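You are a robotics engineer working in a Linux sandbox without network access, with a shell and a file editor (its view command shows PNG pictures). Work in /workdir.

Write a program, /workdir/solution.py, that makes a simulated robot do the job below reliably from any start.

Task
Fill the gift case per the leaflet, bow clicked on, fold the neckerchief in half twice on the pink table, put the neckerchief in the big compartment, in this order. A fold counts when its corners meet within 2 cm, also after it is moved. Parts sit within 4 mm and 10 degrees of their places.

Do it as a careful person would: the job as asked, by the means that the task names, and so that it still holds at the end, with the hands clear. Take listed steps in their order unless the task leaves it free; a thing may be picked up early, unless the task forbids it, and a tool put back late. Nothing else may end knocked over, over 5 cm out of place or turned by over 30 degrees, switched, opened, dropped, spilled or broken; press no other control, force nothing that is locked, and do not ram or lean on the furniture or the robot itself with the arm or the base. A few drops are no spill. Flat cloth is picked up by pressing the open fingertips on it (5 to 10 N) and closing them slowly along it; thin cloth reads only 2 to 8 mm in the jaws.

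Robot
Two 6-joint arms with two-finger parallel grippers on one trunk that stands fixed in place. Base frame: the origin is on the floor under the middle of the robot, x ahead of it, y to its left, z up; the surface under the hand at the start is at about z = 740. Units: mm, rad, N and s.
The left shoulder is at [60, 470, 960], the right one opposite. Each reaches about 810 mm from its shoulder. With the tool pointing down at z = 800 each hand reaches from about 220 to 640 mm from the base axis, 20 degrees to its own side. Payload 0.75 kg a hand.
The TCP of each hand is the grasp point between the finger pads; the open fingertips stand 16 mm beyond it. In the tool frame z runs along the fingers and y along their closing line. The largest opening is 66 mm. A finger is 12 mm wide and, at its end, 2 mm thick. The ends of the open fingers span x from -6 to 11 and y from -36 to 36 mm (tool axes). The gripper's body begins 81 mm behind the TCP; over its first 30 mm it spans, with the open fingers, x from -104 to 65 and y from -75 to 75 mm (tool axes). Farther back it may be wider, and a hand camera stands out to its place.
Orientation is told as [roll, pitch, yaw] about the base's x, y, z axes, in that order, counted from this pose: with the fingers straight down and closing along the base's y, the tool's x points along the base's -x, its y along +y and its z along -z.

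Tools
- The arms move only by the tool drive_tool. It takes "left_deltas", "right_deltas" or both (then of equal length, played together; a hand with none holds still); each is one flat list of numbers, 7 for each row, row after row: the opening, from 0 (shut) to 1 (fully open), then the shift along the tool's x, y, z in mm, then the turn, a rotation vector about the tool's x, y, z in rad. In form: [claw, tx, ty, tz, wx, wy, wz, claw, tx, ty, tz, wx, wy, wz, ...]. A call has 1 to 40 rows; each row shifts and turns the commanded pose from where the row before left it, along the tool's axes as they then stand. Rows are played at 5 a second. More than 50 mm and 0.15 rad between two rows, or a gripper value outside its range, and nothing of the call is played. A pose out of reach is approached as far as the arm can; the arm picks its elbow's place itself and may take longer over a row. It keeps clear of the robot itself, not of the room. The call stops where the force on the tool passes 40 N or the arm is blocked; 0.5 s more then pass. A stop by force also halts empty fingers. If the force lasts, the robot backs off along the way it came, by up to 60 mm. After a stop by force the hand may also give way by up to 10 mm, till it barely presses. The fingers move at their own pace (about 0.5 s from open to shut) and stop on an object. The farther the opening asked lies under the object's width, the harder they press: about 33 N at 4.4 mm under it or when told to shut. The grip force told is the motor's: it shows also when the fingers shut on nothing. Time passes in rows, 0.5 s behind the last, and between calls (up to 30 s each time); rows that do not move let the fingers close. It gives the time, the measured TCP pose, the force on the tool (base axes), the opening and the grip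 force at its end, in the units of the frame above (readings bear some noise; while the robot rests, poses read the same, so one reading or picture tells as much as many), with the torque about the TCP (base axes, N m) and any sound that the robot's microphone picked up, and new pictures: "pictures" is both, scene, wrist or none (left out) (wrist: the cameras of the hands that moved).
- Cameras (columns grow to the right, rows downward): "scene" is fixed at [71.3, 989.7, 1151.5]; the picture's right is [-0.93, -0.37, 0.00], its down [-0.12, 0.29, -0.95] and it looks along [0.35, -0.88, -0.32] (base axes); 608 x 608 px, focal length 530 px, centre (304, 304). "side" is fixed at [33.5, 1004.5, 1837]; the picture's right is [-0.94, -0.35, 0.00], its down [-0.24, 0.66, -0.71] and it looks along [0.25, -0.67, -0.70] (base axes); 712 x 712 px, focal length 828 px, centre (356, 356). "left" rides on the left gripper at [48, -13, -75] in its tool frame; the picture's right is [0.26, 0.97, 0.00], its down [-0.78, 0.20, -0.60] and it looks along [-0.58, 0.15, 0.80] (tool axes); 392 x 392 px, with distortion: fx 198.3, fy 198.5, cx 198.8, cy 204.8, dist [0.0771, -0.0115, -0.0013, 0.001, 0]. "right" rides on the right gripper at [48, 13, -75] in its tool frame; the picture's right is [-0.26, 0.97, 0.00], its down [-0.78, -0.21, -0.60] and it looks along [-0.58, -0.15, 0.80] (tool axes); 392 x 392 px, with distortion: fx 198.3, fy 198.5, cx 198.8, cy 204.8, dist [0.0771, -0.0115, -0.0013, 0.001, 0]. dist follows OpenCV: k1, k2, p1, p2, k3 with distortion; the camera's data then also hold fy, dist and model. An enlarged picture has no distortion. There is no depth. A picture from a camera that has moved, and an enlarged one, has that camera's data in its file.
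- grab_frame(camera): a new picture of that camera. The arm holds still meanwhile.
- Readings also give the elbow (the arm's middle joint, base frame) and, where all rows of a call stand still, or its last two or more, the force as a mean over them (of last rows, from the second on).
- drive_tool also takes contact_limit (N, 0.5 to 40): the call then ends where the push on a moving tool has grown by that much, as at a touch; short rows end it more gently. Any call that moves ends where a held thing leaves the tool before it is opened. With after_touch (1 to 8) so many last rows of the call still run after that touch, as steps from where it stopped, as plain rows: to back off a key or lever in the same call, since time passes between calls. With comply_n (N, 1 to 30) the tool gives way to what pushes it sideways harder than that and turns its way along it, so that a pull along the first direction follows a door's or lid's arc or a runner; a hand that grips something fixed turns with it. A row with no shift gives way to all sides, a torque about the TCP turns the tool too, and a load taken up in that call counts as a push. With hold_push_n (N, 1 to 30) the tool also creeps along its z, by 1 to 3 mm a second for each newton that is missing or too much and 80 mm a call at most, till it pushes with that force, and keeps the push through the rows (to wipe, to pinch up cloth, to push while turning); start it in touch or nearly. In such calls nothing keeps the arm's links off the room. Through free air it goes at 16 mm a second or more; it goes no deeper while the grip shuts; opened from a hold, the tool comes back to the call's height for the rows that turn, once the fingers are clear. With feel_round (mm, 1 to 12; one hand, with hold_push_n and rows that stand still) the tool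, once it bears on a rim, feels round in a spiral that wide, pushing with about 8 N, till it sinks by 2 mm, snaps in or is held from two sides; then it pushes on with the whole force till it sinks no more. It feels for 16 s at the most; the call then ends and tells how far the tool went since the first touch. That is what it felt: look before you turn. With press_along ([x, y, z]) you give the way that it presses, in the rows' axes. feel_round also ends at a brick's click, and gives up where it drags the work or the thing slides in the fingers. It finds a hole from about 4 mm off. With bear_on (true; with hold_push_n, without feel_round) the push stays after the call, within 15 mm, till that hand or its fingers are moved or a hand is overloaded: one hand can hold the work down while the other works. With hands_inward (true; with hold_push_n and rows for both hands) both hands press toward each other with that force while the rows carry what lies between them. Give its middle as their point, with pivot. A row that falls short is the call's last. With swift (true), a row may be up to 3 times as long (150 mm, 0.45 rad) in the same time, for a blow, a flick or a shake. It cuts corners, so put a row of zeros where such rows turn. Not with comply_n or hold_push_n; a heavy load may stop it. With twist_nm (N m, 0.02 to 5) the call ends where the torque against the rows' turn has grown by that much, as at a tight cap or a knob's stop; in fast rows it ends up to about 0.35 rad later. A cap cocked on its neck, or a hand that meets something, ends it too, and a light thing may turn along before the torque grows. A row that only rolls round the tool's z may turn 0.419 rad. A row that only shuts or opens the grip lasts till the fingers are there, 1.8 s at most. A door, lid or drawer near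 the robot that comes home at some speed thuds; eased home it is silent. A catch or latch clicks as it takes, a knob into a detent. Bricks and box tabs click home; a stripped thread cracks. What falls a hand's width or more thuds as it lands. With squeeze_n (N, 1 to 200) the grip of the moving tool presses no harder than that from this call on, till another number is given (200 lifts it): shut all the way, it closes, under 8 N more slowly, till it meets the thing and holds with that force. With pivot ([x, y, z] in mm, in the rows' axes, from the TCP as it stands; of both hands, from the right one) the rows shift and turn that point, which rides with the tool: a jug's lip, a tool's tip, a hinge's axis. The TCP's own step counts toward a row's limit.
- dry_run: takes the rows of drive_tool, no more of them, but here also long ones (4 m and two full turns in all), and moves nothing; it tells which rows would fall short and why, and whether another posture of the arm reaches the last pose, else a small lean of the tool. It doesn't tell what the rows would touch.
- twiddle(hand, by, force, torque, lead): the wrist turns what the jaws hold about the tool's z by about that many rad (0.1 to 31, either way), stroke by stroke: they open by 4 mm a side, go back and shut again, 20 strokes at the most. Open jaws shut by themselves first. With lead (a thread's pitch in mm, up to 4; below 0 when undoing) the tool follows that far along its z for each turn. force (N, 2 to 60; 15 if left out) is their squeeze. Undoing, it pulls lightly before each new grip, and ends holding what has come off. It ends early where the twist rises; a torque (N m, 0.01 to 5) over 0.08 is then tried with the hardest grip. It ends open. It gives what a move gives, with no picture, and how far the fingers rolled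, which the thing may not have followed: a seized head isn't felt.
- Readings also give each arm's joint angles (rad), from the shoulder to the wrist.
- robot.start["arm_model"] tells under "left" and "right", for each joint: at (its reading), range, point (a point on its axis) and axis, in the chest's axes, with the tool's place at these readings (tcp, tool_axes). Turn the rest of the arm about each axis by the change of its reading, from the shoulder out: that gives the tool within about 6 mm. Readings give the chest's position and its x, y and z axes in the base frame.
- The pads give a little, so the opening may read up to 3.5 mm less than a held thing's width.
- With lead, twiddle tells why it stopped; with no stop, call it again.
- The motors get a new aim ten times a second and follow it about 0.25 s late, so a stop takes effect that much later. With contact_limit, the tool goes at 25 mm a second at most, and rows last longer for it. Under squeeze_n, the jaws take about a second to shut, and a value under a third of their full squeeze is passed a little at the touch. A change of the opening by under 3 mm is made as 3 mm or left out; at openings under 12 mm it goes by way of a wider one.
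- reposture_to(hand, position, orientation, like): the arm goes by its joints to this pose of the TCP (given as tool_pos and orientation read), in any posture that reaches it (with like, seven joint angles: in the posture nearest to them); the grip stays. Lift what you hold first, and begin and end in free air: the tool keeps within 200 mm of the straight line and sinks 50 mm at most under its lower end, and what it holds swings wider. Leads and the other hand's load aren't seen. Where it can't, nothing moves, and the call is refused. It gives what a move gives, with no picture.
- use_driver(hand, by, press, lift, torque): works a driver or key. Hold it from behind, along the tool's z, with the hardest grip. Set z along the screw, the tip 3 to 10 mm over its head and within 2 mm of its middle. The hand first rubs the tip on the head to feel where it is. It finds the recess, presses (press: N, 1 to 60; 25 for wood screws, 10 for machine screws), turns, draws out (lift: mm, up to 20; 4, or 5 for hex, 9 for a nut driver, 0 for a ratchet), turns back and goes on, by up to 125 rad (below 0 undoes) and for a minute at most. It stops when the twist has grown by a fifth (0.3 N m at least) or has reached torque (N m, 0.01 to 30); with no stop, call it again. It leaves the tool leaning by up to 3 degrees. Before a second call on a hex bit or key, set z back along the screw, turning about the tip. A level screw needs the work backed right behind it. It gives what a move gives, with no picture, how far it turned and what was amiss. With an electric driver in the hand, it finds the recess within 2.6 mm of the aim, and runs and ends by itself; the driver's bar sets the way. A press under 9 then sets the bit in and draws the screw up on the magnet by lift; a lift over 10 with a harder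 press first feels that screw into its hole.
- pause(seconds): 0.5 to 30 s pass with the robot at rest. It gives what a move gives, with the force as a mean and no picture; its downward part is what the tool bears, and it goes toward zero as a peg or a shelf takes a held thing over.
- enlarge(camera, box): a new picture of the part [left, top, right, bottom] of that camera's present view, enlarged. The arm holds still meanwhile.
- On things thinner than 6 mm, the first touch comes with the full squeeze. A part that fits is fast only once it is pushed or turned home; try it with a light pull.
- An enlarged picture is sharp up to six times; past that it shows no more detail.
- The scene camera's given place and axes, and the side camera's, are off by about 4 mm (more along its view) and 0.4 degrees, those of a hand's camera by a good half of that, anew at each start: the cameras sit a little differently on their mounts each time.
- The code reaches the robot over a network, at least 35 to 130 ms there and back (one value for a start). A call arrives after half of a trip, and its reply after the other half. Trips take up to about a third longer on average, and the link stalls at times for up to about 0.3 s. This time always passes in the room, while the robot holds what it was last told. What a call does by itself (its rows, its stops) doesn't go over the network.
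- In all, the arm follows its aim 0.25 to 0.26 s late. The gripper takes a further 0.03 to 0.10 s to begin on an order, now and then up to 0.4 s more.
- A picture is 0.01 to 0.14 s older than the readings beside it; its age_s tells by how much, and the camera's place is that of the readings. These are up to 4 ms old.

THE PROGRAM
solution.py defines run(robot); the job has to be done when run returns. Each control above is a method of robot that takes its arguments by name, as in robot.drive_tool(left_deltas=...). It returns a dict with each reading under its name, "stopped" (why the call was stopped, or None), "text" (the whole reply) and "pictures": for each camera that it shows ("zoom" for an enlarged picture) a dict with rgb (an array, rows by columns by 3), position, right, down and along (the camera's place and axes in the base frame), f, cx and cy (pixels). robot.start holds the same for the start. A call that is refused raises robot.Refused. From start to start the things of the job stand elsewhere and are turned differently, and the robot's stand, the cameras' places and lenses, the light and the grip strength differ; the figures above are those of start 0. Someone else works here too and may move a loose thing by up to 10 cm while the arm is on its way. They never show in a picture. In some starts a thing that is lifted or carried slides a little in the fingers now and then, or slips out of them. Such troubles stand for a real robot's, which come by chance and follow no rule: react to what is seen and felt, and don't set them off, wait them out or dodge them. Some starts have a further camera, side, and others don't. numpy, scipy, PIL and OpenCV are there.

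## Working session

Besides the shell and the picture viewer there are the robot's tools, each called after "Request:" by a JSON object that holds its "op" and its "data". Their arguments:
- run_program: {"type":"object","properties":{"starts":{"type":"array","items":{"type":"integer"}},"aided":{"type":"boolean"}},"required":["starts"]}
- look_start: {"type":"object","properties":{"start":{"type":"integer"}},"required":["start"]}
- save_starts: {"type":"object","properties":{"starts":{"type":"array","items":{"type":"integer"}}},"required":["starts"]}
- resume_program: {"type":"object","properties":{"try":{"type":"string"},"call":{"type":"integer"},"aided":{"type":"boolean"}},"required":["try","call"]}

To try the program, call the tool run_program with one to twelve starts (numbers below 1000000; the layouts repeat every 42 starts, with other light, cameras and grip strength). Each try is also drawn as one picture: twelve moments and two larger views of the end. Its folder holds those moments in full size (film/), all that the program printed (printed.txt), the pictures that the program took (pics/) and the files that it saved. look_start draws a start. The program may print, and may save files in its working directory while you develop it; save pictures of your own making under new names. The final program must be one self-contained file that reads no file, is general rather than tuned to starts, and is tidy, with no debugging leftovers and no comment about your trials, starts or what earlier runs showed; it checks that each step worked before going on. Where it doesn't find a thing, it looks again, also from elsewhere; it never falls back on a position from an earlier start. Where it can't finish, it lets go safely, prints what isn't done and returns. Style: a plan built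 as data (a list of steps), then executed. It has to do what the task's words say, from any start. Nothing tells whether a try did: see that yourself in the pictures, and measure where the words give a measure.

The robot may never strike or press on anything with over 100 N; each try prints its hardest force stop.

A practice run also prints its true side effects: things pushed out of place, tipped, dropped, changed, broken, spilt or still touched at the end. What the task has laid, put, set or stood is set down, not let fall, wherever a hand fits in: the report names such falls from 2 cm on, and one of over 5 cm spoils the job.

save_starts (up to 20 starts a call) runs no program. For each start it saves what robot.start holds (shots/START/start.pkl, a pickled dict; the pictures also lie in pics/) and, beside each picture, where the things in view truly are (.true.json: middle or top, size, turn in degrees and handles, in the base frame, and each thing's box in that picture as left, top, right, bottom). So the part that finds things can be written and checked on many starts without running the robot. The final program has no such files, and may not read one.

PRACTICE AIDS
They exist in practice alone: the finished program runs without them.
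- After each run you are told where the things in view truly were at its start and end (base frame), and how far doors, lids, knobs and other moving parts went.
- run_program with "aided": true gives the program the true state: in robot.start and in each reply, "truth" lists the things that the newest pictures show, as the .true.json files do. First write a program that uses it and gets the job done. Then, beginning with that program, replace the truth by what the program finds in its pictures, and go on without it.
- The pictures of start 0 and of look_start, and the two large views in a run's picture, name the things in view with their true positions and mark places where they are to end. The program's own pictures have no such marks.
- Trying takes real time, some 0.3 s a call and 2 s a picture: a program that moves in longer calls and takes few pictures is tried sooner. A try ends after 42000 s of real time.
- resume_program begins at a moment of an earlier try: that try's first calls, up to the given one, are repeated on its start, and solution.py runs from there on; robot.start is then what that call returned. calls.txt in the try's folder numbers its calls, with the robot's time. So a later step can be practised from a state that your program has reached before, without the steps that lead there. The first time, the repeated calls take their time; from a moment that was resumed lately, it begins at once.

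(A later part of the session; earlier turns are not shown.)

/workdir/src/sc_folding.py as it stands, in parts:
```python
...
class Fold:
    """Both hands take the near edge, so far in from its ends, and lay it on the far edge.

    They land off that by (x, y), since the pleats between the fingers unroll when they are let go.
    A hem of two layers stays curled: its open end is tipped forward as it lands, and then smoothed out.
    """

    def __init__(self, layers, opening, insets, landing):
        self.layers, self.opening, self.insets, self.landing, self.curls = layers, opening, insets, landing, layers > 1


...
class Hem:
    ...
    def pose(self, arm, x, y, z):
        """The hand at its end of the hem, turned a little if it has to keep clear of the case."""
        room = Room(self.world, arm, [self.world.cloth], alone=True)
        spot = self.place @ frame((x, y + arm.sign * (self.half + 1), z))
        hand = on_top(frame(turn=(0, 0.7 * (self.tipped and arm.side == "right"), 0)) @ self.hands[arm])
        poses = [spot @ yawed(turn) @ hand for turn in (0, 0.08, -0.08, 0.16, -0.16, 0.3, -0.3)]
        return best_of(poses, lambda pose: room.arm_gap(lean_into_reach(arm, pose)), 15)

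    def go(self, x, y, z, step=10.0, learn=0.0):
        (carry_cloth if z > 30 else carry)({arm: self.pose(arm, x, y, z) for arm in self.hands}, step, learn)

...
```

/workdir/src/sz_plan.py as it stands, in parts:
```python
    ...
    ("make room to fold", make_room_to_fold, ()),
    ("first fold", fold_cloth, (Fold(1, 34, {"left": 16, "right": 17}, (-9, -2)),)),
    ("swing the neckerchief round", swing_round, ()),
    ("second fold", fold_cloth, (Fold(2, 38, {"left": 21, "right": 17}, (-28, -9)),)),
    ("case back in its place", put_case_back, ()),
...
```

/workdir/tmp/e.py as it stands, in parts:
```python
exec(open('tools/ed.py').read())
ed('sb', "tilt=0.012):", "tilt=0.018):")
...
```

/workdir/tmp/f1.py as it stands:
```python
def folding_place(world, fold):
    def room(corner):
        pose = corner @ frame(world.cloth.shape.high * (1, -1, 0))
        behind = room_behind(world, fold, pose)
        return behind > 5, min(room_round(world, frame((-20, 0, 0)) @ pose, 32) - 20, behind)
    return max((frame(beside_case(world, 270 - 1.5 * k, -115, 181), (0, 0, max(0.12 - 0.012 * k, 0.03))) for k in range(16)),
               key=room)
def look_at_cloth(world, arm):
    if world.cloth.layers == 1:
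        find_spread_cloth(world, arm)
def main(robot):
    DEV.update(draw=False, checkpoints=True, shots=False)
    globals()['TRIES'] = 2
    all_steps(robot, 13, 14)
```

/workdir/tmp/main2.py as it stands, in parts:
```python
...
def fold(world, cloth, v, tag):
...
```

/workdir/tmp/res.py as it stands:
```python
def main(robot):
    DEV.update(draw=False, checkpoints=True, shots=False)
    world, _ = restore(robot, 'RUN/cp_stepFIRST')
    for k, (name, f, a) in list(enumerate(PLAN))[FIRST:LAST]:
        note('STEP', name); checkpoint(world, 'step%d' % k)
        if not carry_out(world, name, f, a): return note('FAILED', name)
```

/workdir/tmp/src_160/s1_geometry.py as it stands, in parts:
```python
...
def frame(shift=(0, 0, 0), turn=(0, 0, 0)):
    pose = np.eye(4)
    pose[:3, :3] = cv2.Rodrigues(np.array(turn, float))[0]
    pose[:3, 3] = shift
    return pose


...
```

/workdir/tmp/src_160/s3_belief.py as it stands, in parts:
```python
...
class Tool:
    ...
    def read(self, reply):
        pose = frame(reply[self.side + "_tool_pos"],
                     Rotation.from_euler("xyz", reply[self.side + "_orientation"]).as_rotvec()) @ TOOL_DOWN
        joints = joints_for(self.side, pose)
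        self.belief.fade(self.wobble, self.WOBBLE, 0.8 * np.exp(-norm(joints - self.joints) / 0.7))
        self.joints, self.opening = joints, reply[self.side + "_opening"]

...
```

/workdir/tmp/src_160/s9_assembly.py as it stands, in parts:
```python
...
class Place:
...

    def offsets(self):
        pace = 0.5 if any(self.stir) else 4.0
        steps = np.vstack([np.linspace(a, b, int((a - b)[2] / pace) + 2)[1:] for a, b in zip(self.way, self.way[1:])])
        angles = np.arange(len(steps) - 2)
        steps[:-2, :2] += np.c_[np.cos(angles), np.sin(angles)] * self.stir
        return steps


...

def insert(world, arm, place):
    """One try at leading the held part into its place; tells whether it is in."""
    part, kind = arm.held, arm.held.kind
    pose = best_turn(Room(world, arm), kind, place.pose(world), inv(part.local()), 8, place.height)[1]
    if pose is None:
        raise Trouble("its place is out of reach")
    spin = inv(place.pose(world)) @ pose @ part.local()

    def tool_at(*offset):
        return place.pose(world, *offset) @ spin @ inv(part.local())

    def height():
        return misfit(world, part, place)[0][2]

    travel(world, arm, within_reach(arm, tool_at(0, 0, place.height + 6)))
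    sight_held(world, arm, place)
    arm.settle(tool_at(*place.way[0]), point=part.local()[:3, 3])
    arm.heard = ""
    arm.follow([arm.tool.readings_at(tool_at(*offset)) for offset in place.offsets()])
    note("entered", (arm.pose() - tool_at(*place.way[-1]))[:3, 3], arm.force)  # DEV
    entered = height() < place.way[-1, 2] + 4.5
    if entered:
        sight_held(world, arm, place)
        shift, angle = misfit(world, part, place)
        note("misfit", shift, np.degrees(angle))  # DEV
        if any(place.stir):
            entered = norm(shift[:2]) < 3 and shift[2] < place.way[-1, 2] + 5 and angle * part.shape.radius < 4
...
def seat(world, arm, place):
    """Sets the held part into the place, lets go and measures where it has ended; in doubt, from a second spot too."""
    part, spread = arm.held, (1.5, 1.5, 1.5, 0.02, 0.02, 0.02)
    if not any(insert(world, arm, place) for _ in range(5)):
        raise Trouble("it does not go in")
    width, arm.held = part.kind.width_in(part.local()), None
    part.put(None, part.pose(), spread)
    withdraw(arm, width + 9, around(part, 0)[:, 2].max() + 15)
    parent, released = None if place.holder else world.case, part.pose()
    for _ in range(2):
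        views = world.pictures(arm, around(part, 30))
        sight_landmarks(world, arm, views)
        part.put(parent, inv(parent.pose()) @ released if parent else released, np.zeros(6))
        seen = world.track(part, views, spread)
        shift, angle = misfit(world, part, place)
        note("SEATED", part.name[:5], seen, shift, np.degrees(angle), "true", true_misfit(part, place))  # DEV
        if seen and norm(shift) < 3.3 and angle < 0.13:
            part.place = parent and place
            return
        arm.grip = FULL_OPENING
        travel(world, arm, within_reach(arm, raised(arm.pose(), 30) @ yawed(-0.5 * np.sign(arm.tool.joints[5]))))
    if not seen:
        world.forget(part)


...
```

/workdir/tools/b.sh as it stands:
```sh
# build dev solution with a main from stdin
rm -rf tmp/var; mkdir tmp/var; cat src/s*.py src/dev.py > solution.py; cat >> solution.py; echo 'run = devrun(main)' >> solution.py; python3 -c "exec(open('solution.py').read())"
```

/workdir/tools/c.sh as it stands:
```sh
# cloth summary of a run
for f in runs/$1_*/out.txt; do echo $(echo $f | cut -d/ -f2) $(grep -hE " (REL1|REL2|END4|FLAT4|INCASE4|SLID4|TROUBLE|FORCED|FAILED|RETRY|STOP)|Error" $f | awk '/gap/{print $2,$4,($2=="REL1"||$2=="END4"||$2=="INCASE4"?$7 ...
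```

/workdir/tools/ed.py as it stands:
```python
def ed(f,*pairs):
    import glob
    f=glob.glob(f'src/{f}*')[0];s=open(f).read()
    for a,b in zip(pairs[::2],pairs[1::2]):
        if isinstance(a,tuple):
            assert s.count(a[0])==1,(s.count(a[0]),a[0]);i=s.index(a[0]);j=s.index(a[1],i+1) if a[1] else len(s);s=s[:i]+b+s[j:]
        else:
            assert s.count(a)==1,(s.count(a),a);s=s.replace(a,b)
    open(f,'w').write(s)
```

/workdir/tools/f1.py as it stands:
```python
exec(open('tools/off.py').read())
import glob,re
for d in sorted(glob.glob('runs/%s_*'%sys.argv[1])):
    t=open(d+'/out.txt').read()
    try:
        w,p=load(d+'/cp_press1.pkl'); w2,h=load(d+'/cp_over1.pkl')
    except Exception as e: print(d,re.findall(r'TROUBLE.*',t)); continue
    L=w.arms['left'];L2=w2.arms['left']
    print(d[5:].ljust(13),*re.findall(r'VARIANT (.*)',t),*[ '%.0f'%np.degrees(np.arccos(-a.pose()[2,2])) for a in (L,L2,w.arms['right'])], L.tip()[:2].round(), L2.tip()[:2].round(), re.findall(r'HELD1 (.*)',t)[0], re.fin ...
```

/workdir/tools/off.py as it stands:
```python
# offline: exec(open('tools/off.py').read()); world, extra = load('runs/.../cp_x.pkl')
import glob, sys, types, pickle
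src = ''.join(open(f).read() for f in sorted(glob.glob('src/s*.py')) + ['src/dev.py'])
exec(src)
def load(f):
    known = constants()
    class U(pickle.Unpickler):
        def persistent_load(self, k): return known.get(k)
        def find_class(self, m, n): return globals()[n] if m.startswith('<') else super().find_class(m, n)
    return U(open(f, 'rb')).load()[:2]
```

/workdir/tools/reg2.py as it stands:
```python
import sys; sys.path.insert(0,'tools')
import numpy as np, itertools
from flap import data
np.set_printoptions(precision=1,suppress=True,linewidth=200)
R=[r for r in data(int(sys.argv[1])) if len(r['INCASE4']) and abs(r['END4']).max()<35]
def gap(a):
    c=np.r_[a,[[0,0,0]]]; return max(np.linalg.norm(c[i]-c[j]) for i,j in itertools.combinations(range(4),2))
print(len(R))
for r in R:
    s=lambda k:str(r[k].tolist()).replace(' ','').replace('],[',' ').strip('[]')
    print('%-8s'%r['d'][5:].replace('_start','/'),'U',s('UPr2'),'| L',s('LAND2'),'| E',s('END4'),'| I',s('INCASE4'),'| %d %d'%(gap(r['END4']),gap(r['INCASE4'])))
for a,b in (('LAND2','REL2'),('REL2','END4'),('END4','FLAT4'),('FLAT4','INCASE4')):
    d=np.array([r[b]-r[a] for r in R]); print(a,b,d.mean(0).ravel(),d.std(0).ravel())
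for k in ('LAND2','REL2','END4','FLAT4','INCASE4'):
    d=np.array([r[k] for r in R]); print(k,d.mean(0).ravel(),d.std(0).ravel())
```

Request:
{"op": "run_program", "data": {"starts": [180,132,155,104,177,184], "aided": true}}

```text
start 180: the program ran to its end; ended at 428 s after 252 calls; force stops 0; side effects: none; picture: runs/164_start180/film.png
truly, at the start (base frame, mm): long divider middle [415.0, 202.0, 765.0], turned 0.0 degrees; short divider middle [285.0, 333.0, 765.0], turned -90.0 degrees; short divider middle [285.0, 297.0, 765.0], turned -90.0 degrees; short divider middle [285.0, 261.0, 765.0], turned -90.0 degrees; greeting card middle [285.0, 369.0, 767.0], turned 0.0 degrees; soap box middle [592.0, 340.0, 779.0], turned 129.0 degrees; rose water bottle middle [537.0, 272.0, 785.0], turned -84.0 degrees; amber oil bottle middle [710.0, 227.0, 785.0], turned 23.0 degrees; incense box middle [259.0, 215.0, 779.0], turned 64.0 degrees; red bow middle [439.0, 466.0, 752.0], turned 81.0 degrees; neckerchief middle [463.0, -318.0, 740.0], its own corners [[312.0, -131.0, 740.0], [276.0, -469.0, 740.0], [614.0, -505.0, 740.0], [650.0, -167.0, 740.0]], 100% lying open; pink table top [580.0, -70.0, 740.0], turned -90.0 degrees; big compartment top [447.0, 45.0, 746.0], turned -90.0 degrees; gift case middle [415.0, 45.0, 765.0], turned -90.0 degrees
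truly, at the end (base frame, mm): long divider middle [415.0, 202.0, 765.0], turned 0.0 degrees; short divider middle [285.0, 333.0, 765.0], turned -90.0 degrees; short divider middle [285.0, 297.0, 765.0], turned -90.0 degrees; short divider middle [285.0, 261.0, 765.0], turned -90.0 degrees; greeting card middle [285.0, 369.0, 767.0], turned 0.0 degrees; soap box middle [592.0, 340.0, 779.0], turned 129.0 degrees; rose water bottle middle [537.0, 272.0, 785.0], turned -84.0 degrees; amber oil bottle middle [710.0, 227.0, 785.0], turned 23.0 degrees; incense box middle [252.0, 222.0, 779.0], turned 62.0 degrees; red bow middle [439.0, 466.0, 752.0], turned 81.0 degrees; neckerchief middle [427.0, 64.0, 750.0], its own corners [[362.0, 1.0, 748.0], [362.0, -1.0, 748.0], [360.0, 2.0, 751.0], [360.0, 0.0, 746.0]], 20% lying open; pink table top [580.0, -70.0, 740.0], turned -90.0 degrees; big compartment top [428.0, 65.0, 746.0], turned -90.0 degrees; gift case middle [397.0, 65.0, 765.0], turned -90.0 degrees

start 132: the program ran to its end; ended at 458 s after 255 calls; force stops 0; side effects: none; picture: runs/164_start132/film.png
truly, at the start (base frame, mm): long divider middle [415.0, 202.0, 765.0], turned 0.0 degrees; short divider middle [285.0, 333.0, 765.0], turned -90.0 degrees; short divider middle [285.0, 297.0, 765.0], turned -90.0 degrees; short divider middle [285.0, 261.0, 765.0], turned -90.0 degrees; greeting card middle [285.0, 369.0, 767.0], turned 0.0 degrees; soap box middle [480.0, 416.0, 779.0], turned 10.0 degrees; rose water bottle middle [722.0, 339.0, 785.0], turned 175.0 degrees; amber oil bottle middle [609.0, 175.0, 785.0], turned -69.0 degrees; incense box middle [618.0, 265.0, 779.0], turned 105.0 degrees; red bow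 middle [475.0, 271.0, 752.0], turned -138.0 degrees; neckerchief middle [437.0, -290.0, 740.0], its own corners [[325.0, -77.0, 740.0], [224.0, -402.0, 740.0], [549.0, -503.0, 740.0], [650.0, -178.0, 740.0]], 100% lying open; pink table top [580.0, -70.0, 740.0], turned -90.0 degrees; big compartment top [447.0, 45.0, 746.0], turned -90.0 degrees; gift case middle [415.0, 45.0, 765.0], turned -90.0 degrees; gift case leaflet middle [770.0, -54.0, 873.0], turned -88.0 degrees
truly, at the end (base frame, mm): long divider middle [415.0, 202.0, 765.0], turned 0.0 degrees; short divider middle [285.0, 333.0, 765.0], turned -90.0 degrees; short divider middle [285.0, 297.0, 765.0], turned -90.0 degrees; short divider middle [285.0, 261.0, 765.0], turned -90.0 degrees; greeting card middle [285.0, 369.0, 767.0], turned 0.0 degrees; soap box middle [480.0, 416.0, 779.0], turned 10.0 degrees; rose water bottle middle [722.0, 339.0, 785.0], turned 175.0 degrees; amber oil bottle middle [609.0, 175.0, 785.0], turned -69.0 degrees; incense box middle [618.0, 265.0, 779.0], turned 105.0 degrees; red bow middle [475.0, 271.0, 752.0], turned -138.0 degrees; neckerchief middle [419.0, 65.0, 750.0], its own corners [[364.0, -11.0, 747.0], [362.0, -2.0, 748.0], [364.0, -3.0, 749.0], [363.0, -8.0, 746.0]], 20% lying open; pink table top [580.0, -70.0, 740.0], turned -90.0 degrees; big compartment top [426.0, 65.0, 746.0], turned -90.0 degrees; gift case middle [395.0, 65.0, 765.0], turned -90.0 degrees

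start 155: the program ran to its end; ended at 464 s after 269 calls; force stops 0; side effects: none; picture: runs/164_start155/film.png
truly, at the start (base frame, mm): long divider middle [415.0, 202.0, 765.0], turned 0.0 degrees; short divider middle [285.0, 333.0, 765.0], turned -90.0 degrees; short divider middle [285.0, 297.0, 765.0], turned -90.0 degrees; short divider middle [285.0, 261.0, 765.0], turned -90.0 degrees; greeting card middle [285.0, 369.0, 767.0], turned 0.0 degrees; soap box middle [407.0, 363.0, 779.0], turned 115.0 degrees; rose water bottle middle [611.0, 378.0, 785.0], turned 28.0 degrees; amber oil bottle middle [523.0, 457.0, 785.0], turned -127.0 degrees; incense box middle [437.0, 453.0, 779.0], turned 72.0 degrees; red bow middle [458.0, 249.0, 752.0], turned 161.0 degrees; neckerchief middle [398.0, -297.0, 740.0], its own corners [[257.0, -102.0, 740.0], [203.0, -438.0, 740.0], [539.0, -492.0, 740.0], [593.0, -156.0, 740.0]], 100% lying open; pink table top [580.0, -70.0, 740.0], turned -90.0 degrees; big compartment top [447.0, 45.0, 746.0], turned -90.0 degrees; gift case middle [415.0, 45.0, 765.0], turned -90.0 degrees
truly, at the end (base frame, mm): long divider middle [415.0, 202.0, 765.0], turned 0.0 degrees; short divider middle [285.0, 333.0, 765.0], turned -90.0 degrees; short divider middle [285.0, 297.0, 765.0], turned -90.0 degrees; short divider middle [285.0, 261.0, 765.0], turned -90.0 degrees; greeting card middle [285.0, 369.0, 767.0], turned 0.0 degrees; soap box middle [407.0, 363.0, 779.0], turned 115.0 degrees; rose water bottle middle [611.0, 378.0, 785.0], turned 28.0 degrees; amber oil bottle middle [523.0, 457.0, 785.0], turned -127.0 degrees; incense box middle [437.0, 453.0, 779.0], turned 72.0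 degrees; neckerchief middle [423.0, 65.0, 750.0], its own corners [[371.0, -7.0, 752.0], [362.0, -3.0, 754.0], [373.0, -5.0, 751.0], [362.0, -6.0, 746.0]], 20% lying open; pink table top [580.0, -70.0, 740.0], turned -90.0 degrees; big compartment top [426.0, 66.0, 746.0], turned -90.0 degrees; gift case middle [395.0, 66.0, 765.0], turned -90.0 degrees

start 104: the program ran to its end; ended at 447 s after 267 calls; force stops 0; side effects: none; picture: runs/164_start104/film.png
truly, at the start (base frame, mm): long divider middle [415.0, 202.0, 765.0], turned 0.0 degrees; short divider middle [285.0, 333.0, 765.0], turned -90.0 degrees; short divider middle [285.0, 297.0, 765.0], turned -90.0 degrees; short divider middle [285.0, 261.0, 765.0], turned -90.0 degrees; greeting card middle [285.0, 369.0, 767.0], turned 0.0 degrees; soap box middle [561.0, 194.0, 779.0], turned -171.0 degrees; rose water bottle middle [462.0, 304.0, 785.0], turned 156.0 degrees; amber oil bottle middle [530.0, 323.0, 785.0], turned -127.0 degrees; incense box middle [375.0, 356.0, 779.0], turned 113.0 degrees; red bow middle [551.0, 477.0, 752.0], turned 33.0 degrees; neckerchief middle [440.0, -288.0, 740.0], its own corners [[225.0, -181.0, 740.0], [333.0, -503.0, 740.0], [655.0, -395.0, 740.0], [547.0, -73.0, 740.0]], 100% lying open; pink table top [580.0, -70.0, 740.0], turned -90.0 degrees; big compartment top [447.0, 45.0, 746.0], turned -90.0 degrees; gift case middle [415.0, 45.0, 765.0], turned -90.0 degrees; gift case leaflet middle [766.0, 148.0, 873.0], turned -79.0 degrees
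truly, at the end (base frame, mm): long divider middle [415.0, 202.0, 765.0], turned 0.0 degrees; short divider middle [285.0, 333.0, 765.0], turned -90.0 degrees; short divider middle [285.0, 297.0, 765.0], turned -90.0 degrees; short divider middle [285.0, 261.0, 765.0], turned -90.0 degrees; greeting card middle [285.0, 369.0, 767.0], turned 0.0 degrees; soap box middle [561.0, 194.0, 779.0], turned -171.0 degrees; rose water bottle middle [462.0, 304.0, 785.0], turned 156.0 degrees; amber oil bottle middle [530.0, 323.0, 785.0], turned -127.0 degrees; incense box middle [375.0, 356.0, 779.0], turned 113.0 degrees; red bow middle [551.0, 477.0, 752.0], turned 33.0 degrees; neckerchief middle [425.0, 58.0, 750.0], its own corners [[377.0, -22.0, 752.0], [366.0, -14.0, 749.0], [370.0, -16.0, 752.0], [374.0, -20.0, 746.0]], 20% lying open; pink table top [580.0, -70.0, 740.0], turned -90.0 degrees; big compartment top [428.0, 62.0, 746.0], turned -90.0 degrees; gift case middle [396.0, 62.0, 765.0], turned -90.0 degrees

start 177: the program ran to its end; ended at 467 s after 266 calls; force stops 0; side effects: none; picture: runs/164_start177/film.png
truly, at the start (base frame, mm): long divider middle [415.0, 202.0, 765.0], turned 0.0 degrees; short divider middle [285.0, 333.0, 765.0], turned -90.0 degrees; short divider middle [285.0, 297.0, 765.0], turned -90.0 degrees; short divider middle [285.0, 261.0, 765.0], turned -90.0 degrees; greeting card middle [285.0, 369.0, 767.0], turned 0.0 degrees; soap box middle [463.0, 302.0, 779.0], turned 13.0 degrees; rose water bottle middle [481.0, 430.0, 785.0], turned -144.0 degrees; amber oil bottle middle [585.0, 247.0, 785.0], turned 162.0 degrees; incense box middle [626.0, 356.0, 779.0], turned -103.0 degrees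; red bow middle [371.0, 318.0, 752.0], turned 40.0 degrees; neckerchief middle [457.0, -299.0, 740.0], its own corners [[335.0, -92.0, 740.0], [250.0, -421.0, 740.0], [579.0, -506.0, 740.0], [664.0, -177.0, 743.0]], 100% lying open; pink table top [580.0, -70.0, 740.0], turned -90.0 degrees; big compartment top [447.0, 45.0, 746.0], turned -90.0 degrees; gift case middle [415.0, 45.0, 765.0], turned -90.0 degrees; gift case leaflet middle [721.0, -24.0, 873.0], turned -98.0 degrees
truly, at the end (base frame, mm): long divider middle [415.0, 202.0, 765.0], turned 0.0 degrees; short divider middle [285.0, 333.0, 765.0], turned -90.0 degrees; short divider middle [285.0, 297.0, 765.0], turned -90.0 degrees; short divider middle [285.0, 261.0, 765.0], turned -90.0 degrees; greeting card middle [285.0, 369.0, 767.0], turned 0.0 degrees; soap box middle [463.0, 302.0, 779.0], turned 13.0 degrees; rose water bottle middle [481.0, 430.0, 785.0], turned -144.0 degrees; amber oil bottle middle [585.0, 247.0, 785.0], turned 162.0 degrees; incense box middle [626.0, 356.0, 779.0], turned -103.0 degrees; red bow middle [371.0, 318.0, 752.0], turned 40.0 degrees; neckerchief middle [417.0, 66.0, 750.0], its own corners [[377.0, -13.0, 755.0], [367.0, -5.0, 748.0], [367.0, 7.0, 757.0], [367.0, -11.0, 746.0]], 20% lying open; pink table top [580.0, -70.0, 740.0], turned -90.0 degrees; big compartment top [427.0, 65.0, 746.0], turned -90.0 degrees; gift case middle [395.0, 65.0, 765.0], turned -90.0 degrees; gift case leaflet middle [721.0, -24.0, 873.0], turned -98.0 degrees

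start 184: the program ran to its end; ended at 433 s after 255 calls; force stops 0; side effects: none; picture: runs/164_start184/film.png
truly, at the start (base frame, mm): long divider middle [415.0, 202.0, 765.0], turned 0.0 degrees; short divider middle [285.0, 333.0, 765.0], turned -90.0 degrees; short divider middle [285.0, 297.0, 765.0], turned -90.0 degrees; short divider middle [285.0, 261.0, 765.0], turned -90.0 degrees; greeting card middle [285.0, 369.0, 767.0], turned 0.0 degrees; soap box middle [508.0, 410.0, 779.0], turned 126.0 degrees; rose water bottle middle [402.0, 344.0, 785.0], turned 85.0 degrees; amber oil bottle middle [355.0, 276.0, 785.0], turned -100.0 degrees; incense box middle [328.0, 470.0, 779.0], turned -150.0 degrees; red bow middle [488.0, 261.0, 752.0], turned -70.0 degrees; neckerchief middle [410.0, -336.0, 740.0], its own corners [[236.0, -170.0, 740.0], [244.0, -510.0, 740.0], [584.0, -502.0, 740.0], [576.0, -162.0, 740.0]], 100% lying open; pink table top [580.0, -70.0, 740.0], turned -90.0 degrees; big compartment top [447.0, 45.0, 746.0], turned -90.0 degrees; gift case middle [415.0, 45.0, 765.0], turned -90.0 degrees
truly, at the end (base frame, mm): long divider middle [415.0, 202.0, 765.0], turned 0.0 degrees; short divider middle [285.0, 333.0, 765.0], turned -90.0 degrees; short divider middle [285.0, 297.0, 765.0], turned -90.0 degrees; short divider middle [285.0, 261.0, 765.0], turned -90.0 degrees; greeting card middle [285.0, 369.0, 767.0], turned 0.0 degrees; soap box middle [508.0, 410.0, 779.0], turned 126.0 degrees; rose water bottle middle [402.0, 344.0, 785.0], turned 85.0 degrees; amber oil bottle middle [355.0, 276.0, 785.0], turned -100.0 degrees; incense box middle [328.0, 470.0, 779.0], turned -150.0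 degrees; red bow middle [488.0, 261.0, 752.0], turned -70.0 degrees; neckerchief middle [416.0, 64.0, 749.0], its own corners [[363.0, -8.0, 750.0], [349.0, -1.0, 747.0], [361.0, -6.0, 749.0], [358.0, -5.0, 746.0]], 20% lying open; pink table top [580.0, -70.0, 740.0], turned -90.0 degrees; big compartment top [427.0, 66.0, 746.0], turned -90.0 degrees; gift case middle [396.0, 66.0, 765.0], turned -90.0 degrees
```

```bash
cd /workdir; python3 tools/f1.py 164; python3 tools/reg2.py 164; sh tools/c.sh 164 | grep "TROUBLE\|RETRY"
```

```text
164_start104  26 34 2 [ 299. -156.] [ 447. -102.] [[-4,-10,8]] [[0,7,3]] [[-2,-2,6],[4,8,3]]
164_start132  27 30 2 [ 300. -156.] [438. -91.] [[-3,-12,5]] [[-2,9,5]] [[-5,-2,2],[3,7,2]]
164_start155  26 30 1 [ 293. -161.] [ 435. -105.] [[-3,-11,12]] [[-2,9,4]] [[-3,-4,10],[4,6,13]]
164_start177  23 31 2 [ 271. -161.] [ 412. -119.] [[-4,-10,7]] [[1,9,4]] [[-7,0,7],[1,8,3]]
164_start180  29 35 1 [ 301. -173.] [ 450. -114.] [[-1,-12,8]] [[-1,9,6]] [[-2,-6,7],[-1,8,11]]
164_start184  27 28 2 [ 295. -164.] [432. -98.] [[-2,-10,9]] [[-2,8,4]] [[-7,-7,11],[1,5,6]]
6
164/104  U -3,-16,13 -4,-17,5 | L 1,6,10 -17,-3,19 -23,-4,15 | E 2,8,3 -7,-3,1 -7,0,4 | I 2,3,6 -6,-8,3 -4,-4,6 | 14 13
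164/132  U -3,-9,16 -3,-11,5 | L 2,7,6 -18,0,22 -22,1,17 | E 3,6,1 -5,2,1 -8,1,4 | I 3,1,1 -6,-1,2 -5,1,3 | 12 9
164/155  U -8,-13,6 -2,-9,0 | L 1,4,10 -24,3,15 -20,10,11 | E 3,12,6 -5,2,3 -2,13,5 | I 1,9,6 -3,0,8 -1,11,5 | 14 12
164/177  U -4,-12,13 -4,-15,0 | L 3,9,8 -20,2,21 -28,-1,10 | E 4,9,4 -5,2,2 -22,1,8 | I 2,10,9 -6,0,2 -18,0,11 | 27 22
164/180  U -2,-13,15 -2,-15,9 | L -3,7,9 -15,1,20 -17,2,18 | E -2,8,1 0,1,1 -6,0,4 | I -1,2,2 1,2,2 -2,0,5 | 9 5
164/184  U -3,-16,14 -2,-13,2 | L 1,12,12 -12,-5,19 -20,0,12 | E 4,7,5 -4,-7,1 -4,3,4 | I 3,5,4 -4,-9,1 1,3,3 | 16 15
LAND2 REL2 [  0.2   0.8  -1.8  11.7  -0.2 -13.7   7.5  -1.3  -6.5] [0.4 1.6 1.6 2.8 0.7 5.9 1.  1.4 3.7]
REL2 END4 [ 1.3  0.  -4.   1.7  0.  -4.2  6.   3.  -2.5] [0.9 3.  1.2 2.  1.2 3.5 3.7 1.3 2.3]
END4 FLAT4 [ 0.3  0.   0.8 -0.3 -0.8  0.2 -0.8 -1.7 -0.3] [0.9 0.6 1.5 0.7 0.4 0.4 1.6 0.9 1.1]
FLAT4 INCASE4 [-1.  -3.3  0.5  0.7 -1.3  1.3  4.2  0.5  1. ] [0.6 2.  1.  1.4 1.8 1.4 2.3 1.3 1.8]
LAND2 [  0.8   7.5   9.2 -17.7  -0.3  19.3 -21.7   1.3  13.8] [1.9 2.5 1.9 3.8 2.8 2.2 3.4 4.3 3. ]
REL2 [  1.    8.3   7.3  -6.   -0.5   5.7 -14.2   0.    7.3] [1.5 2.1 1.8 3.1 3.  4.1 4.2 4.7 1.4]
END4 [ 2.3  8.3  3.3 -4.3 -0.5  1.5 -8.2  3.   4.8] [2.1 1.9 1.9 2.1 3.4 0.8 6.5 4.6 1.5]
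FLAT4 [ 2.7  8.3  4.2 -4.7 -1.3  1.7 -9.   1.3  4.5] [1.2 2.1 2.5 2.4 3.5 1.1 5.5 4.6 1.1]
INCASE4 [ 1.7  5.   4.7 -4.  -2.7  3.  -4.8  1.8  5.5] [1.4 3.4 2.7 2.5 4.2 2.3 6.2 4.6 2.7]
```

```bash
cd /workdir && python3 - <<'E'
exec(open('tools/ed.py').read())
ed('sz','{"left": 16, "right": 17}, (-9, -2)','{"left": 16, "right": 17}, (-11, -2), lead=8')
ed('sz','(-28, -9)','(-23.5, -10)')
ed('sc','''    They land off that by (x, y), since the pleats between the fingers unroll when they are let go.
''','''    They land off that by (x, y), since the pleats between the fingers unroll when they are let go;
    the leaning left hand gathers less, and goes farther by its lead.
''','insets, landing):\n        self.layers, self.opening, self.insets, self.landing, self.curls = layers, opening, insets, landing, layers > 1',
'insets, landing, lead=0):\n        self.layers, self.opening, self.insets = layers, opening, insets\n        self.landing, self.lead, self.curls = landing, lead, layers > 1',
'frame((x, y + arm.sign * (self.half + 1), z))','frame((x + self.fold.lead * (arm.side == "left"), y + arm.sign * (self.half + 1), z))')
ed('s9','def offsets(self):','def offsets(self, vigour):','np.sin(angles)] * self.stir','np.sin(angles)] * self.stir * vigour',
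'def insert(world, arm, place):\n    """One try at leading the held part into its place;','def insert(world, arm, place, vigour):\n    """One try at leading the held part into its place, stirring more or less;',
'place.offsets()','place.offsets(vigour)','insert(world, arm, place) for _ in range(5)','insert(world, arm, place, vigour) for vigour in (1, 0, 1, 0.4, 1.3)')
E
sed 's/RUN/160_start180/; s/FIRST/10/g; s/LAST/11/' tmp/res.py | sh tools/b.sh
```

```text
(no output)
```

Request:
{"op": "resume_program", "data": {"try": "160_start180", "call": 301, "aided": true}}

```text
start 180: the program ran to its end; ended at 1234 s after 780 calls; force stops 0; side effects: wg card is still touched; picture: runs/165_start180/film.png
truly, at the start (base frame, mm): long divider middle [415.0, 202.0, 765.0], turned 0.0 degrees; short divider middle [285.0, 333.0, 765.0], turned -90.0 degrees; short divider middle [285.0, 297.0, 765.0], turned -90.0 degrees; short divider middle [285.0, 261.0, 765.0], turned -90.0 degrees; greeting card middle [285.0, 369.0, 767.0], turned 0.0 degrees; soap box middle [592.0, 340.0, 779.0], turned 129.0 degrees; rose water bottle middle [537.0, 272.0, 785.0], turned -84.0 degrees; amber oil bottle middle [710.0, 227.0, 785.0], turned 23.0 degrees; incense box middle [259.0, 215.0, 779.0], turned 64.0 degrees; red bow middle [439.0, 466.0, 752.0], turned 81.0 degrees; neckerchief middle [463.0, -318.0, 740.0], its own corners [[312.0, -131.0, 740.0], [276.0, -469.0, 740.0], [614.0, -505.0, 740.0], [650.0, -167.0, 740.0]], 100% lying open; pink table top [580.0, -70.0, 740.0], turned -90.0 degrees; big compartment top [447.0, 45.0, 746.0], turned -90.0 degrees; gift case middle [415.0, 45.0, 765.0], turned -90.0 degrees
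truly, at the end (base frame, mm): long divider middle [317.0, 65.0, 765.0], turned -90.0 degrees; short divider middle [287.0, 15.0, 765.0], turned -89.0 degrees; short divider middle [288.0, 64.0, 765.0], turned -89.0 degrees; short divider middle [287.0, 115.0, 765.0], turned 90.0 degrees; greeting card middle [523.0, 17.0, 804.0], turned 92.0 degrees; soap box middle [288.0, 140.0, 785.0], turned 89.0 degrees; rose water bottle middle [287.0, 88.0, 791.0], turned -147.0 degrees; amber oil bottle middle [288.0, 38.0, 791.0], turned -66.0 degrees; incense box middle [289.0, -12.0, 785.0], turned -1.0 degrees; red bow middle [439.0, 466.0, 752.0], turned 81.0 degrees; neckerchief middle [463.0, -318.0, 740.0], its own corners [[312.0, -131.0, 740.0], [276.0, -469.0, 740.0], [614.0, -505.0, 740.0], [650.0, -167.0, 740.0]], 100% lying open; pink table top [580.0, -70.0, 740.0], turned -90.0 degrees; big compartment top [427.0, 65.0, 746.0], turned -90.0 degrees; gift case middle [396.0, 65.0, 765.0], turned -90.0 degrees; gift case leaflet middle [818.0, -54.0, 873.0], turned -86.0 degrees
```

```bash
cd /workdir; grep -hE "RESTORED|entered|misfit|RETRY|SEATED|TROUBLE|settle|Error" runs/165_*/out.txt | cut -c1-130
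```

```text
364 RESTORED ['160_start180', 'cp_step10.pkl']
372 settle 0 [-0.2  0.7 -0.1] [-7.7  3.  -4.1]
374 settle 0 [1.2 0.3 1. ] [-0.9  2.2  1.8]
386 settle 4 [-2.7  1.5 -4. ] [6.1 8.2 0.3]
391 entered [ 0.3 -1.2  5.6] [ 1.6 -0.9  1.1]
391 RETRY greeting card
400 settle 4 [ -4.8   4.3 -11. ] [16.  29.6 -1.7]
405 entered [-4.6  2.5 -8.9] [-1.2  1.2  0.9]
405 misfit [-5.   3.6 -4.8] 1.53
405 RETRY greeting card
415 settle 4 [ -5.3   4.9 -11.1] [22.9 26.8  0.6]
420 entered [-3.4  2.4 -7. ] [ 5.  -2.1 -1.3]
420 misfit [-3.9  3.4 -2.7] 1.09
420 RETRY greeting card
429 settle 4 [ -6.6   4.9 -12.1] [19.  31.1  8.4]
435 entered [-4.7  3.  -7.1] [-0.4  0.2  0.3]
435 misfit [-5.4  4.2 -3. ] 1.57
435 RETRY greeting card
444 settle 4 [-3.5  3.4 -8.5] [12.  18.5 -0.1]
450 entered [ -5.3   2.7 -11.9] [-1.   0.9 -1.3]
450 misfit [-5.6  3.5 -8.2] 1.74
450 RETRY greeting card
452 TROUBLE it does not go in
460 settle 2 [-0.7  1.1 -0.5] [ 6.3  4.  -0.1]
465 entered [ 1.4 -0.9  0.7] [-1.8  0.7  1.7]
465 misfit [ 1.6 -0.8  6. ] 0.18
470 SEATED greet True [ 0.9 -2.2  0.4] 1.27 true [-110.  249.    0.] yaw 0.0 tilt 3 case [396.0, 64.0] -90.0
476 settle 0 [ 0.8 -0.2 -1.3] [0.7 0.3 1.7]
477 settle 0 [-0.3 -0.8  0.4] [-0.   2.7  1.6]
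486 settle 1 [-1.   0.2  0.7] [-2.2 -1.1  1.7]
491 entered [-0.4 -0.2  5.4] [ 6.1 -3.6  5.8]
491 RETRY greeting card
500 settle 4 [-4.   2.5 -9.7] [12.1 14.6 -1.6]
505 entered [-4.6  5.  -8.6] [-1.2  0.1  1.5]
505 misfit [-4.9  6.2 -4. ] 1.80
505 RETRY greeting card
515 settle 4 [ -6.2   2.9 -11. ] [18.7 23.4 -2.5]
520 entered [-3.9  3.9 -8.8] [ 1.1 -0.8 -0.4]
520 misfit [-3.8  4.2 -4.9] 1.19
520 RETRY greeting card
531 settle 4 [ -8.2   5.3 -16.5] [23.7 29.2 -2.9]
536 entered [ -4.5   4.9 -11.1] [ 3.9 -2.  -0.7]
536 misfit [-4.8  5.8 -6.4] 1.72
536 RETRY greeting card
546 settle 4 [ -4.5   3.2 -10.9] [16.7 19.   1.9]
552 entered [ -6.1   3.9 -10. ] [ 3.4 -2.2 -0.1]
552 misfit [-6.7  5.3 -5.3] 1.58
552 RETRY greeting card
554 TROUBLE it does not go in
562 settle 2 [ 0.3 -0.3 -0.7] [-4.  -1.8  1.6]
567 entered [ 0.9 -1.2  0.8] [1.6 1.3 1.3]
567 misfit [ 1.6 -1.3  5.2] 0.08
572 SEATED greet True [ 1.2 -1.   0.4] 0.20 true [-110.  249.    0.] yaw 0.0 tilt 0 case [396.0, 65.0] -90.0
578 settle 0 [ 0.8 -0.7  1.4] [-1.2  0.1 -4.5]
579 settle 0 [-0.5 -0.4  0.4] [-1.8 -1.4  2.5]
592 settle 4 [ -6.3   4.5 -16.4] [25.2 35.9  8.2]
597 entered [-4.6  3.5 -7.3] [ 5.3 -3.7 -2.3]
597 misfit [-4.8  4.8 -2.1] 1.36
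597 RETRY greeting card
607 settle 4 [ -4.9   3.6 -12.1] [16.  24.1 -4.3]
612 entered [ -6.3   4.9 -11.8] [ 1.9 -0.2  0.4]
612 misfit [-6.4  5.6 -7.4] 1.61
612 RETRY greeting card
622 settle 4 [ -6.5   4.8 -11.4] [21.3 23.6  1.4]
628 entered [ -5.6   4.6 -11.8] [ 4.8 -3.2 -0.3]
628 misfit [-5.8  5.3 -7.2] 1.70
628 RETRY greeting card
638 settle 4 [ -8.7   8.2 -16.4] [23.4 35.3 10.8]
644 entered [ -5.8   4.8 -12.7] [ 5.4 -3.8 -1. ]
644 misfit [-6.2  5.7 -8.2] 1.85
644 RETRY greeting card
654 settle 4 [-4.7  6.3 -9.6] [17.6 22.   9.9]
659 entered [ -8.    4.7 -14.5] [ 6.9 -4.7 -1.3]
659 misfit [-8.5  5.7 -9.9] 2.07
659 RETRY greeting card
662 TROUBLE it does not go in
670 settle 2 [-0.7  0.7 -1.8] [ 1.3  0.6 -2.1]
675 entered [-0.8  1.2 -1. ] [-0.4 -0.7  1.3]
675 misfit [-0.5  1.   3.9] 0.48
679 SEATED greet True [-1.8  1.5  0.3] 0.20 true [-113.  251.    0.] yaw 0.0 tilt 0 case [396.0, 65.0] -90.0
686 settle 1 [-0.4 -0.4 -0.4] [-3.4  0.4  2.5]
688 settle 0 [-0.4 -0.2 -0.1] [-0.4  3.   4.4]
700 settle 4 [ -7.4   6.1 -10.3] [18.3 27.6  3.4]
706 entered [ -5.9   4.7 -14.7] [ 2.9 -1.1 -1.3]
706 misfit [ -6.2   5.5 -10.1] 1.95
706 RETRY greeting card
716 settle 4 [ -8.1   6.7 -19.1] [25.3 39.5  8.2]
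721 entered [ -7.5   4.7 -14.5] [ 1.6 -1.1  1. ]
721 misfit [ -7.9   5.7 -10.3] 2.17
721 RETRY greeting card
733 settle 4 [ -8.3   8.4 -23.1] [31.1 38.3 12.7]
738 entered [ -8.2   6.9 -18.7] [-0.3  0.  -1.9]
738 misfit [ -8.9   9.  -13.1] 2.34
738 RETRY greeting card
749 settle 4 [ -9.9   7.6 -21.7] [32.5 39.7  7.5]
754 entered [ -5.7   5.1 -13.1] [ 5.8 -4.5 -1.2]
754 misfit [-5.8  5.9 -8.6] 1.76
754 RETRY greeting card
765 settle 4 [ -8.4   6.4 -19. ] [25.6 34.1 12.3]
770 entered [ -5.7   5.7 -13.1] [ 2.7 -1.7 -1.1]
770 misfit [-5.9  6.3 -8.3] 1.70
770 RETRY greeting card
773 TROUBLE it does not go in
780 settle 2 [-0.3  1.4 -0.2] [ 5.3  2.2 -2.7]
786 entered [-1.9  1.3 -4. ] [1.2 1.5 7.9]
786 misfit [-1.3  1.   0.5] 0.78
790 SEATED greet True [-1.5  1.3  0.3] 0.44 true [-112.  251.    0.] yaw 0.0 tilt 0 case [396.0, 65.0] -90.0
797 settle 0 [ 0.3 -0.  -0.3] [ 1.9  6.4 -1.8]
800 settle 1 [ 1.  -0.5 -0.9] [-5.  -0.1  4.1]
812 settle 4 [ -7.5   6.3 -17.4] [24.8 32.8  4.4]
818 entered [ -7.    5.8 -16.7] [-1.3  1.9 -1.1]
818 misfit [ -7.7   6.8 -11.7] 2.07
818 RETRY greeting card
828 settle 4 [ -9.1   8.4 -23.2] [26.5 38.4  2.3]
834 entered [ -7.7   5.7 -17.8] [-5.2  3.8  1.6]
834 misfit [ -8.3   6.5 -13.3] 2.39
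834 RETRY greeting card
844 settle 4 [ -9.3   5.  -18.8] [27.6 36.3  7.6]
850 entered [ -8.4   7.  -18. ] [ 7.7 -4.5 -1.4]
850 misfit [ -8.4   7.8 -12.8] 1.99
850 RETRY greeting card
862 settle 4 [ -6.7   6.  -16.6] [23.2 31.8 10.2]
867 entered [ -5.1   5.9 -11.5] [ 4.8 -4.3 -1. ]
867 misfit [-5.3  6.3 -8.2] 1.68
867 RETRY greeting card
878 settle 4 [ -5.7   6.  -13.7] [21.1 25.8  3.4]
883 entered [ -7.6   7.  -18.6] [ 7.1 -4.9 -1.5]
883 misfit [ -7.7   7.5 -13.8] 2.15
883 RETRY greeting card
886 TROUBLE it does not go in
896 settle 4 [-1.9  1.6 -1.7] [6.3 8.9 1.5]
901 entered [-1.5  0.7 -0.9] [-1.4  1.1  1. ]
901 misfit [-1.1  0.4  4.1] 0.28
906 SEATED greet True [-1.9 -3.7 -0.1] 14.28 true [-113.  246.    0.] yaw 0.0 tilt 15 case [396.0, 65.0] -90.0
909 SEATED greet True [-1.1 -7.5 -0.6] 3.24 true [-113.  246.    0.] yaw 0.0 tilt 15 case [396.0, 65.0] -90.0
919 settle 1 [-0.3 -0.6  0.6] [-1.1 -1.3 -0.1]
920 settle 0 [-0.7 -0.6 -0.2] [-1.9 -2.   0.7]
933 settle 4 [ -7.5   7.1 -16.5] [25.8 29.  10.7]
939 entered [ -5.6   5.4 -14. ] [ 6.3 -3.8 -1.6]
939 misfit [-5.8  6.5 -8.8] 1.99
939 RETRY greeting card
949 settle 4 [ -7.4   6.2 -17.6] [24.1 32.2 12.4]
955 entered [ -7.2   5.9 -17. ] [-5.5  3.7  0.7]
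955 misfit [ -7.7   7.  -12.1] 2.50
955 RETRY greeting card
966 settle 4 [ -7.   8. -17.] [26.3 29.4  8.8]
971 entered [ -7.3   6.4 -18.9] [ 6.7 -5.7 -0.8]
971 misfit [ -7.4   7.3 -13.5] 2.11
971 RETRY greeting card
981 settle 4 [ -7.4   6.8 -16.6] [24.6 33.5 10.5]
987 entered [ -5.9   5.6 -11.6] [ 4.2 -3.  -0.8]
987 misfit [-5.8  6.2 -6.7] 1.53
987 RETRY greeting card
997 settle 4 [ -7.7   5.9 -14. ] [22.9 30.1 13.2]
1003 entered [ -7.3   7.4 -17.1] [ 7.5 -4.8 -1.6]
1003 misfit [ -7.8   8.9 -11.5] 2.31
1003 RETRY greeting card
1005 TROUBLE it does not go in
1013 settle 2 [-1.5  0.4 -1.1] [3.3 4.1 5.2]
1018 entered [-1.9  1.4 -4.5] [-2.1  0.1  3.7]
1018 misfit [-2.1  1.2  0.4] 0.47
1023 SEATED greet True [-2.4  1.4  0.3] 0.34 true [-113.  251.    0.] yaw 0.0 tilt 0 case [396.0, 65.0] -90.0
1029 settle 0 [ 0.2  0.8 -1.6] [ 5.1 -0.   4. ]
1033 settle 2 [-1.4  1.2 -0.3] [5.4 2.6 0.4]
1046 settle 4 [ -6.2   5.5 -14.2] [21.1 27.4  4.4]
1051 entered [ -5.9   5.4 -13.4] [ 3.7 -2.5 -0.6]
1051 misfit [-6.   6.4 -8.3] 1.74
1051 RETRY greeting card
1062 settle 4 [ -8.6   6.6 -19.7] [25.4 33.9  9.4]
1067 entered [ -7.2   5.8 -16.4] [-2.2  0.8  2.1]
1067 misfit [ -7.5   6.8 -11.5] 2.33
1067 RETRY greeting card
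1078 settle 4 [-10.2   8.8 -24.4] [29.6 39.2 10.4]
1083 entered [ -6.7   7.  -16. ] [ 3.8 -2.5 -1.8]
1083 misfit [ -6.8   7.3 -11.5] 2.11
1083 RETRY greeting card
1095 settle 4 [ -7.2   8.3 -16.7] [22.6 33.9 19. ]
1100 entered [ -6.4   5.5 -13.4] [ 5.  -3.4 -0.3]
1100 misfit [-6.5  6.  -8.7] 1.72
1100 RETRY greeting card
1111 settle 4 [ -6.7   5.5 -14.9] [24.7 31.8 10.6]
1116 entered [ -5.2   6.4 -14.9] [ 7.  -4.4  0.7]
1116 misfit [ -5.2   6.8 -10.2] 1.89
1116 RETRY greeting card
1119 TROUBLE it does not go in
1129 settle 4 [-2.5  0.9 -0.7] [ 5.8  4.7 -0.1]
1134 entered [-1.4  1.5 -2.6] [-2.6  1.   0.4]
1134 misfit [-1.3  1.2  2.4] 0.57
1139 SEATED greet True [-1.7  1.3  0.3] 0.30 true [-113.  251.    0.] yaw 0.0 tilt 0 case [396.0, 65.0] -90.0
1146 settle 0 [-1.   0.3 -1.3] [ 5.4  4.  -3.7]
1147 settle 0 [-0.8  1.2 -0.8] [0.7 7.3 5.2]
1160 settle 4 [ -8.3   6.7 -17.8] [29.  31.3 10.8]
1165 entered [ -7.    6.5 -15.4] [-0.8  0.6 -1.2]
1165 misfit [ -7.2   7.6 -10.2] 2.27
1165 RETRY greeting card
1176 settle 4 [ -8.7   7.7 -20. ] [27.2 40.1 13.3]
1182 entered [ -6.3   6.  -14.5] [-1.1  1.2  1.2]
1182 misfit [-6.4  6.5 -9.8] 2.03
1182 RETRY greeting card
1192 settle 4 [ -7.5   4.9 -15.6] [22.9 28.6  7.7]
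1198 entered [ -6.7   7.8 -16.1] [ 5.2 -4.  -1.1]
1198 misfit [ -7.    8.3 -11.4] 2.19
1198 RETRY greeting card
1209 settle 4 [ -7.    5.6 -16.9] [24.1 32.8 11.3]
1214 entered [ -6.9   6.1 -15.1] [ 3.2 -2.3 -1.7]
1214 misfit [ -6.9   6.8 -10.4] 1.89
1214 RETRY greeting card
1226 settle 4 [ -8.4   7.1 -21.9] [26.2 33.5 11. ]
1231 entered [ -5.    6.2 -14.2] [ 4.  -1.9  0.4]
1231 misfit [-5.1  6.7 -9.5] 1.85
1231 RETRY greeting card
1234 TROUBLE it does not go in
```

```bash
cd /workdir && sed -n 1,40p src/dev.py | grep -n -A8 "def record"; cat > tmp/q.py <<'E'
import pickle,numpy as np,re
np.set_printoptions(precision=3,suppress=True,linewidth=200)
log=pickle.load(open('runs/165_start180/log.pkl','rb'))
for n,k,r in log:
    t=r.get('time_s',0)
    if n=='drive_tool' and (380<t<402 or 1215<t<1228):
        print(round(t),len(k['left_deltas'])//7,np.array(r['left_joint angles']),np.array(r['left_tool_pos']),r['left_ft_force'],r['text'].split('\n')[0][:110])
E
python3 tmp/q.py; cat tools/weak.py | head -20
```

```text
12:def record(reply):
13-    DEV['t'] = reply['time_s']
14-    if reply['stopped'] or 'short' in reply['text'] or 'measured one' in reply['text']:
15-        note('STOP', [l[:40] + l[40:].split('as the arm can')[-1][:90] for l in reply['text'].split('\n') if 'stopped in' in l or 'reach' in l])
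16-
17-
18-def trace(view, node, outline, share):
19-    if not DEV['draw']:
20-        return
381 18 [0.614 1.084 0.    0.628 0.546 1.168 2.019] [532.3  19.8 838.5] [-5.6, 4.1, 1.9] time_s: 380.6
382 2 [0.611 1.094 0.    0.628 0.553 1.161 2.007] [533.6  20.6 833.1] [1.2, -1.0, 0.5] time_s: 381.9
383 2 [0.607 1.093 0.    0.654 0.56  1.147 1.991] [532.2  23.4 826.2] [3.9, -2.8, -0.7] time_s: 383.0
384 2 [0.607 1.094 0.    0.651 0.562 1.148 1.99 ] [532.3  23.  826.3] [-5.8, 3.0, -0.1] time_s: 384.1
385 2 [0.609 1.094 0.    0.651 0.552 1.152 1.998] [532.2  24.2 825.4] [-3.5, 2.8, -1.8] time_s: 385.0
386 2 [0.609 1.093 0.    0.658 0.555 1.147 1.993] [531.3  24.1 823.9] [-4.4, 3.5, -0.2] time_s: 385.9
391 24 [0.609 1.094 0.    0.668 0.571 1.117 1.976] [534.   21.3 822.3] [1.6, -0.9, 1.1] time_s: 391.4
393 4 [0.609 1.073 0.    0.67  0.567 1.134 1.99 ] [533.   21.7 834.1] [6.5, -4.6, 0.0] time_s: 392.8
394 4 [0.609 1.07  0.    0.672 0.555 1.157 2.   ] [529.6  24.7 834.1] [-4.8, 3.2, -0.6] time_s: 394.1
396 2 [0.611 1.087 0.    0.644 0.55  1.164 2.007] [531.4  23.  831.7] [-4.1, 2.7, 1.7] time_s: 395.6
396 2 [0.611 1.107 0.    0.637 0.55  1.166 2.009] [530.2  23.7 821.5] [-6.8, 4.4, -0.6] time_s: 396.5
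398 3 [0.614 1.091 0.    0.649 0.546 1.147 2.005] [531.6  21.3 827.7] [5.1, -4.0, -1.4] time_s: 397.9
399 2 [0.614 1.101 0.    0.658 0.546 1.15  2.005] [528.   23.1 818.5] [-4.6, 2.6, 1.3] time_s: 398.8
400 3 [0.607 1.115 0.    0.635 0.552 1.171 2.004] [529.7  25.8 816.6] [-6.3, 3.8, 0.3] time_s: 399.9
1217 8 [0.613 1.054 0.    0.737 0.55  1.14  2.018] [522.   29.9 822.2] [5.3, -3.4, -1.1] time_s: 1217.0
1218 4 [0.613 1.093 0.    0.661 0.548 1.154 2.018] [529.1  24.6 822.9] [-6.5, 5.1, 0.2] time_s: 1218.4
1220 3 [0.613 1.098 0.    0.668 0.557 1.147 2.004] [527.6  24.5 817.4] [-2.5, 1.3, 0.9] time_s: 1220.1
1222 4 [0.613 1.101 0.    0.674 0.552 1.141 2.014] [527.9  25.2 813.5] [-1.8, 1.6, 0.2] time_s: 1221.5
1223 4 [0.614 1.107 0.    0.688 0.559 1.134 2.   ] [524.7  25.4 806.8] [-4.6, 1.1, -0.4] time_s: 1222.8
1224 5 [0.614 1.107 0.    0.679 0.553 1.138 2.005] [525.6  25.1 809.1] [0.1, 0.3, -0.3] time_s: 1224.5
1226 4 [0.613 1.105 0.    0.691 0.56  1.124 1.997] [526.1  25.3 806.1] [-4.2, 2.4, 1.0] time_s: 1225.8
import glob,re,sys
for d in sorted(glob.glob('runs/*_start*'), key=lambda d:int(d[5:].split('_')[0])):
    n=int(d[5:].split('_')[0])
    if n<int(sys.argv[1]): continue
    try: t=open(d+'/out.txt').read()
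    except: continue
    if 'RESTORED' in t or 'TRIAL' in t: continue
    i=t.find('STEP first fold')
    if i<0: continue
    j=t.find('STEP swing'); s=t[i:j if j>0 else None]
    src=open(d+'/solution.py').read()
    f=re.search(r'self.force = (12[^#\n]*)',src); ins=re.search(r'Fold\(1, (\d+), \{"left": (\d+)',src)
    te=re.findall(r"TEST \['r', 'l'\] \[\(([\d.]+), [\d.]+\), \(([\d.]+)",s)
    print(d[5:].replace('start',''), f and f.group(1)[:7], ins and ins.groups(), te, re.findall(r'HELD1 \S+ (\S+)',s), 'miss' * s.count('TROUBLE'), re.findall(r'COVER1 (\S+)',s), re.findall(r'REL1 gap (\d+) xy \d+ \[(\S+?\])',s), re.findall(r'COVER2 (\S+)',t), re.findall(r'INCASE4 gap (\d+)',t))
```

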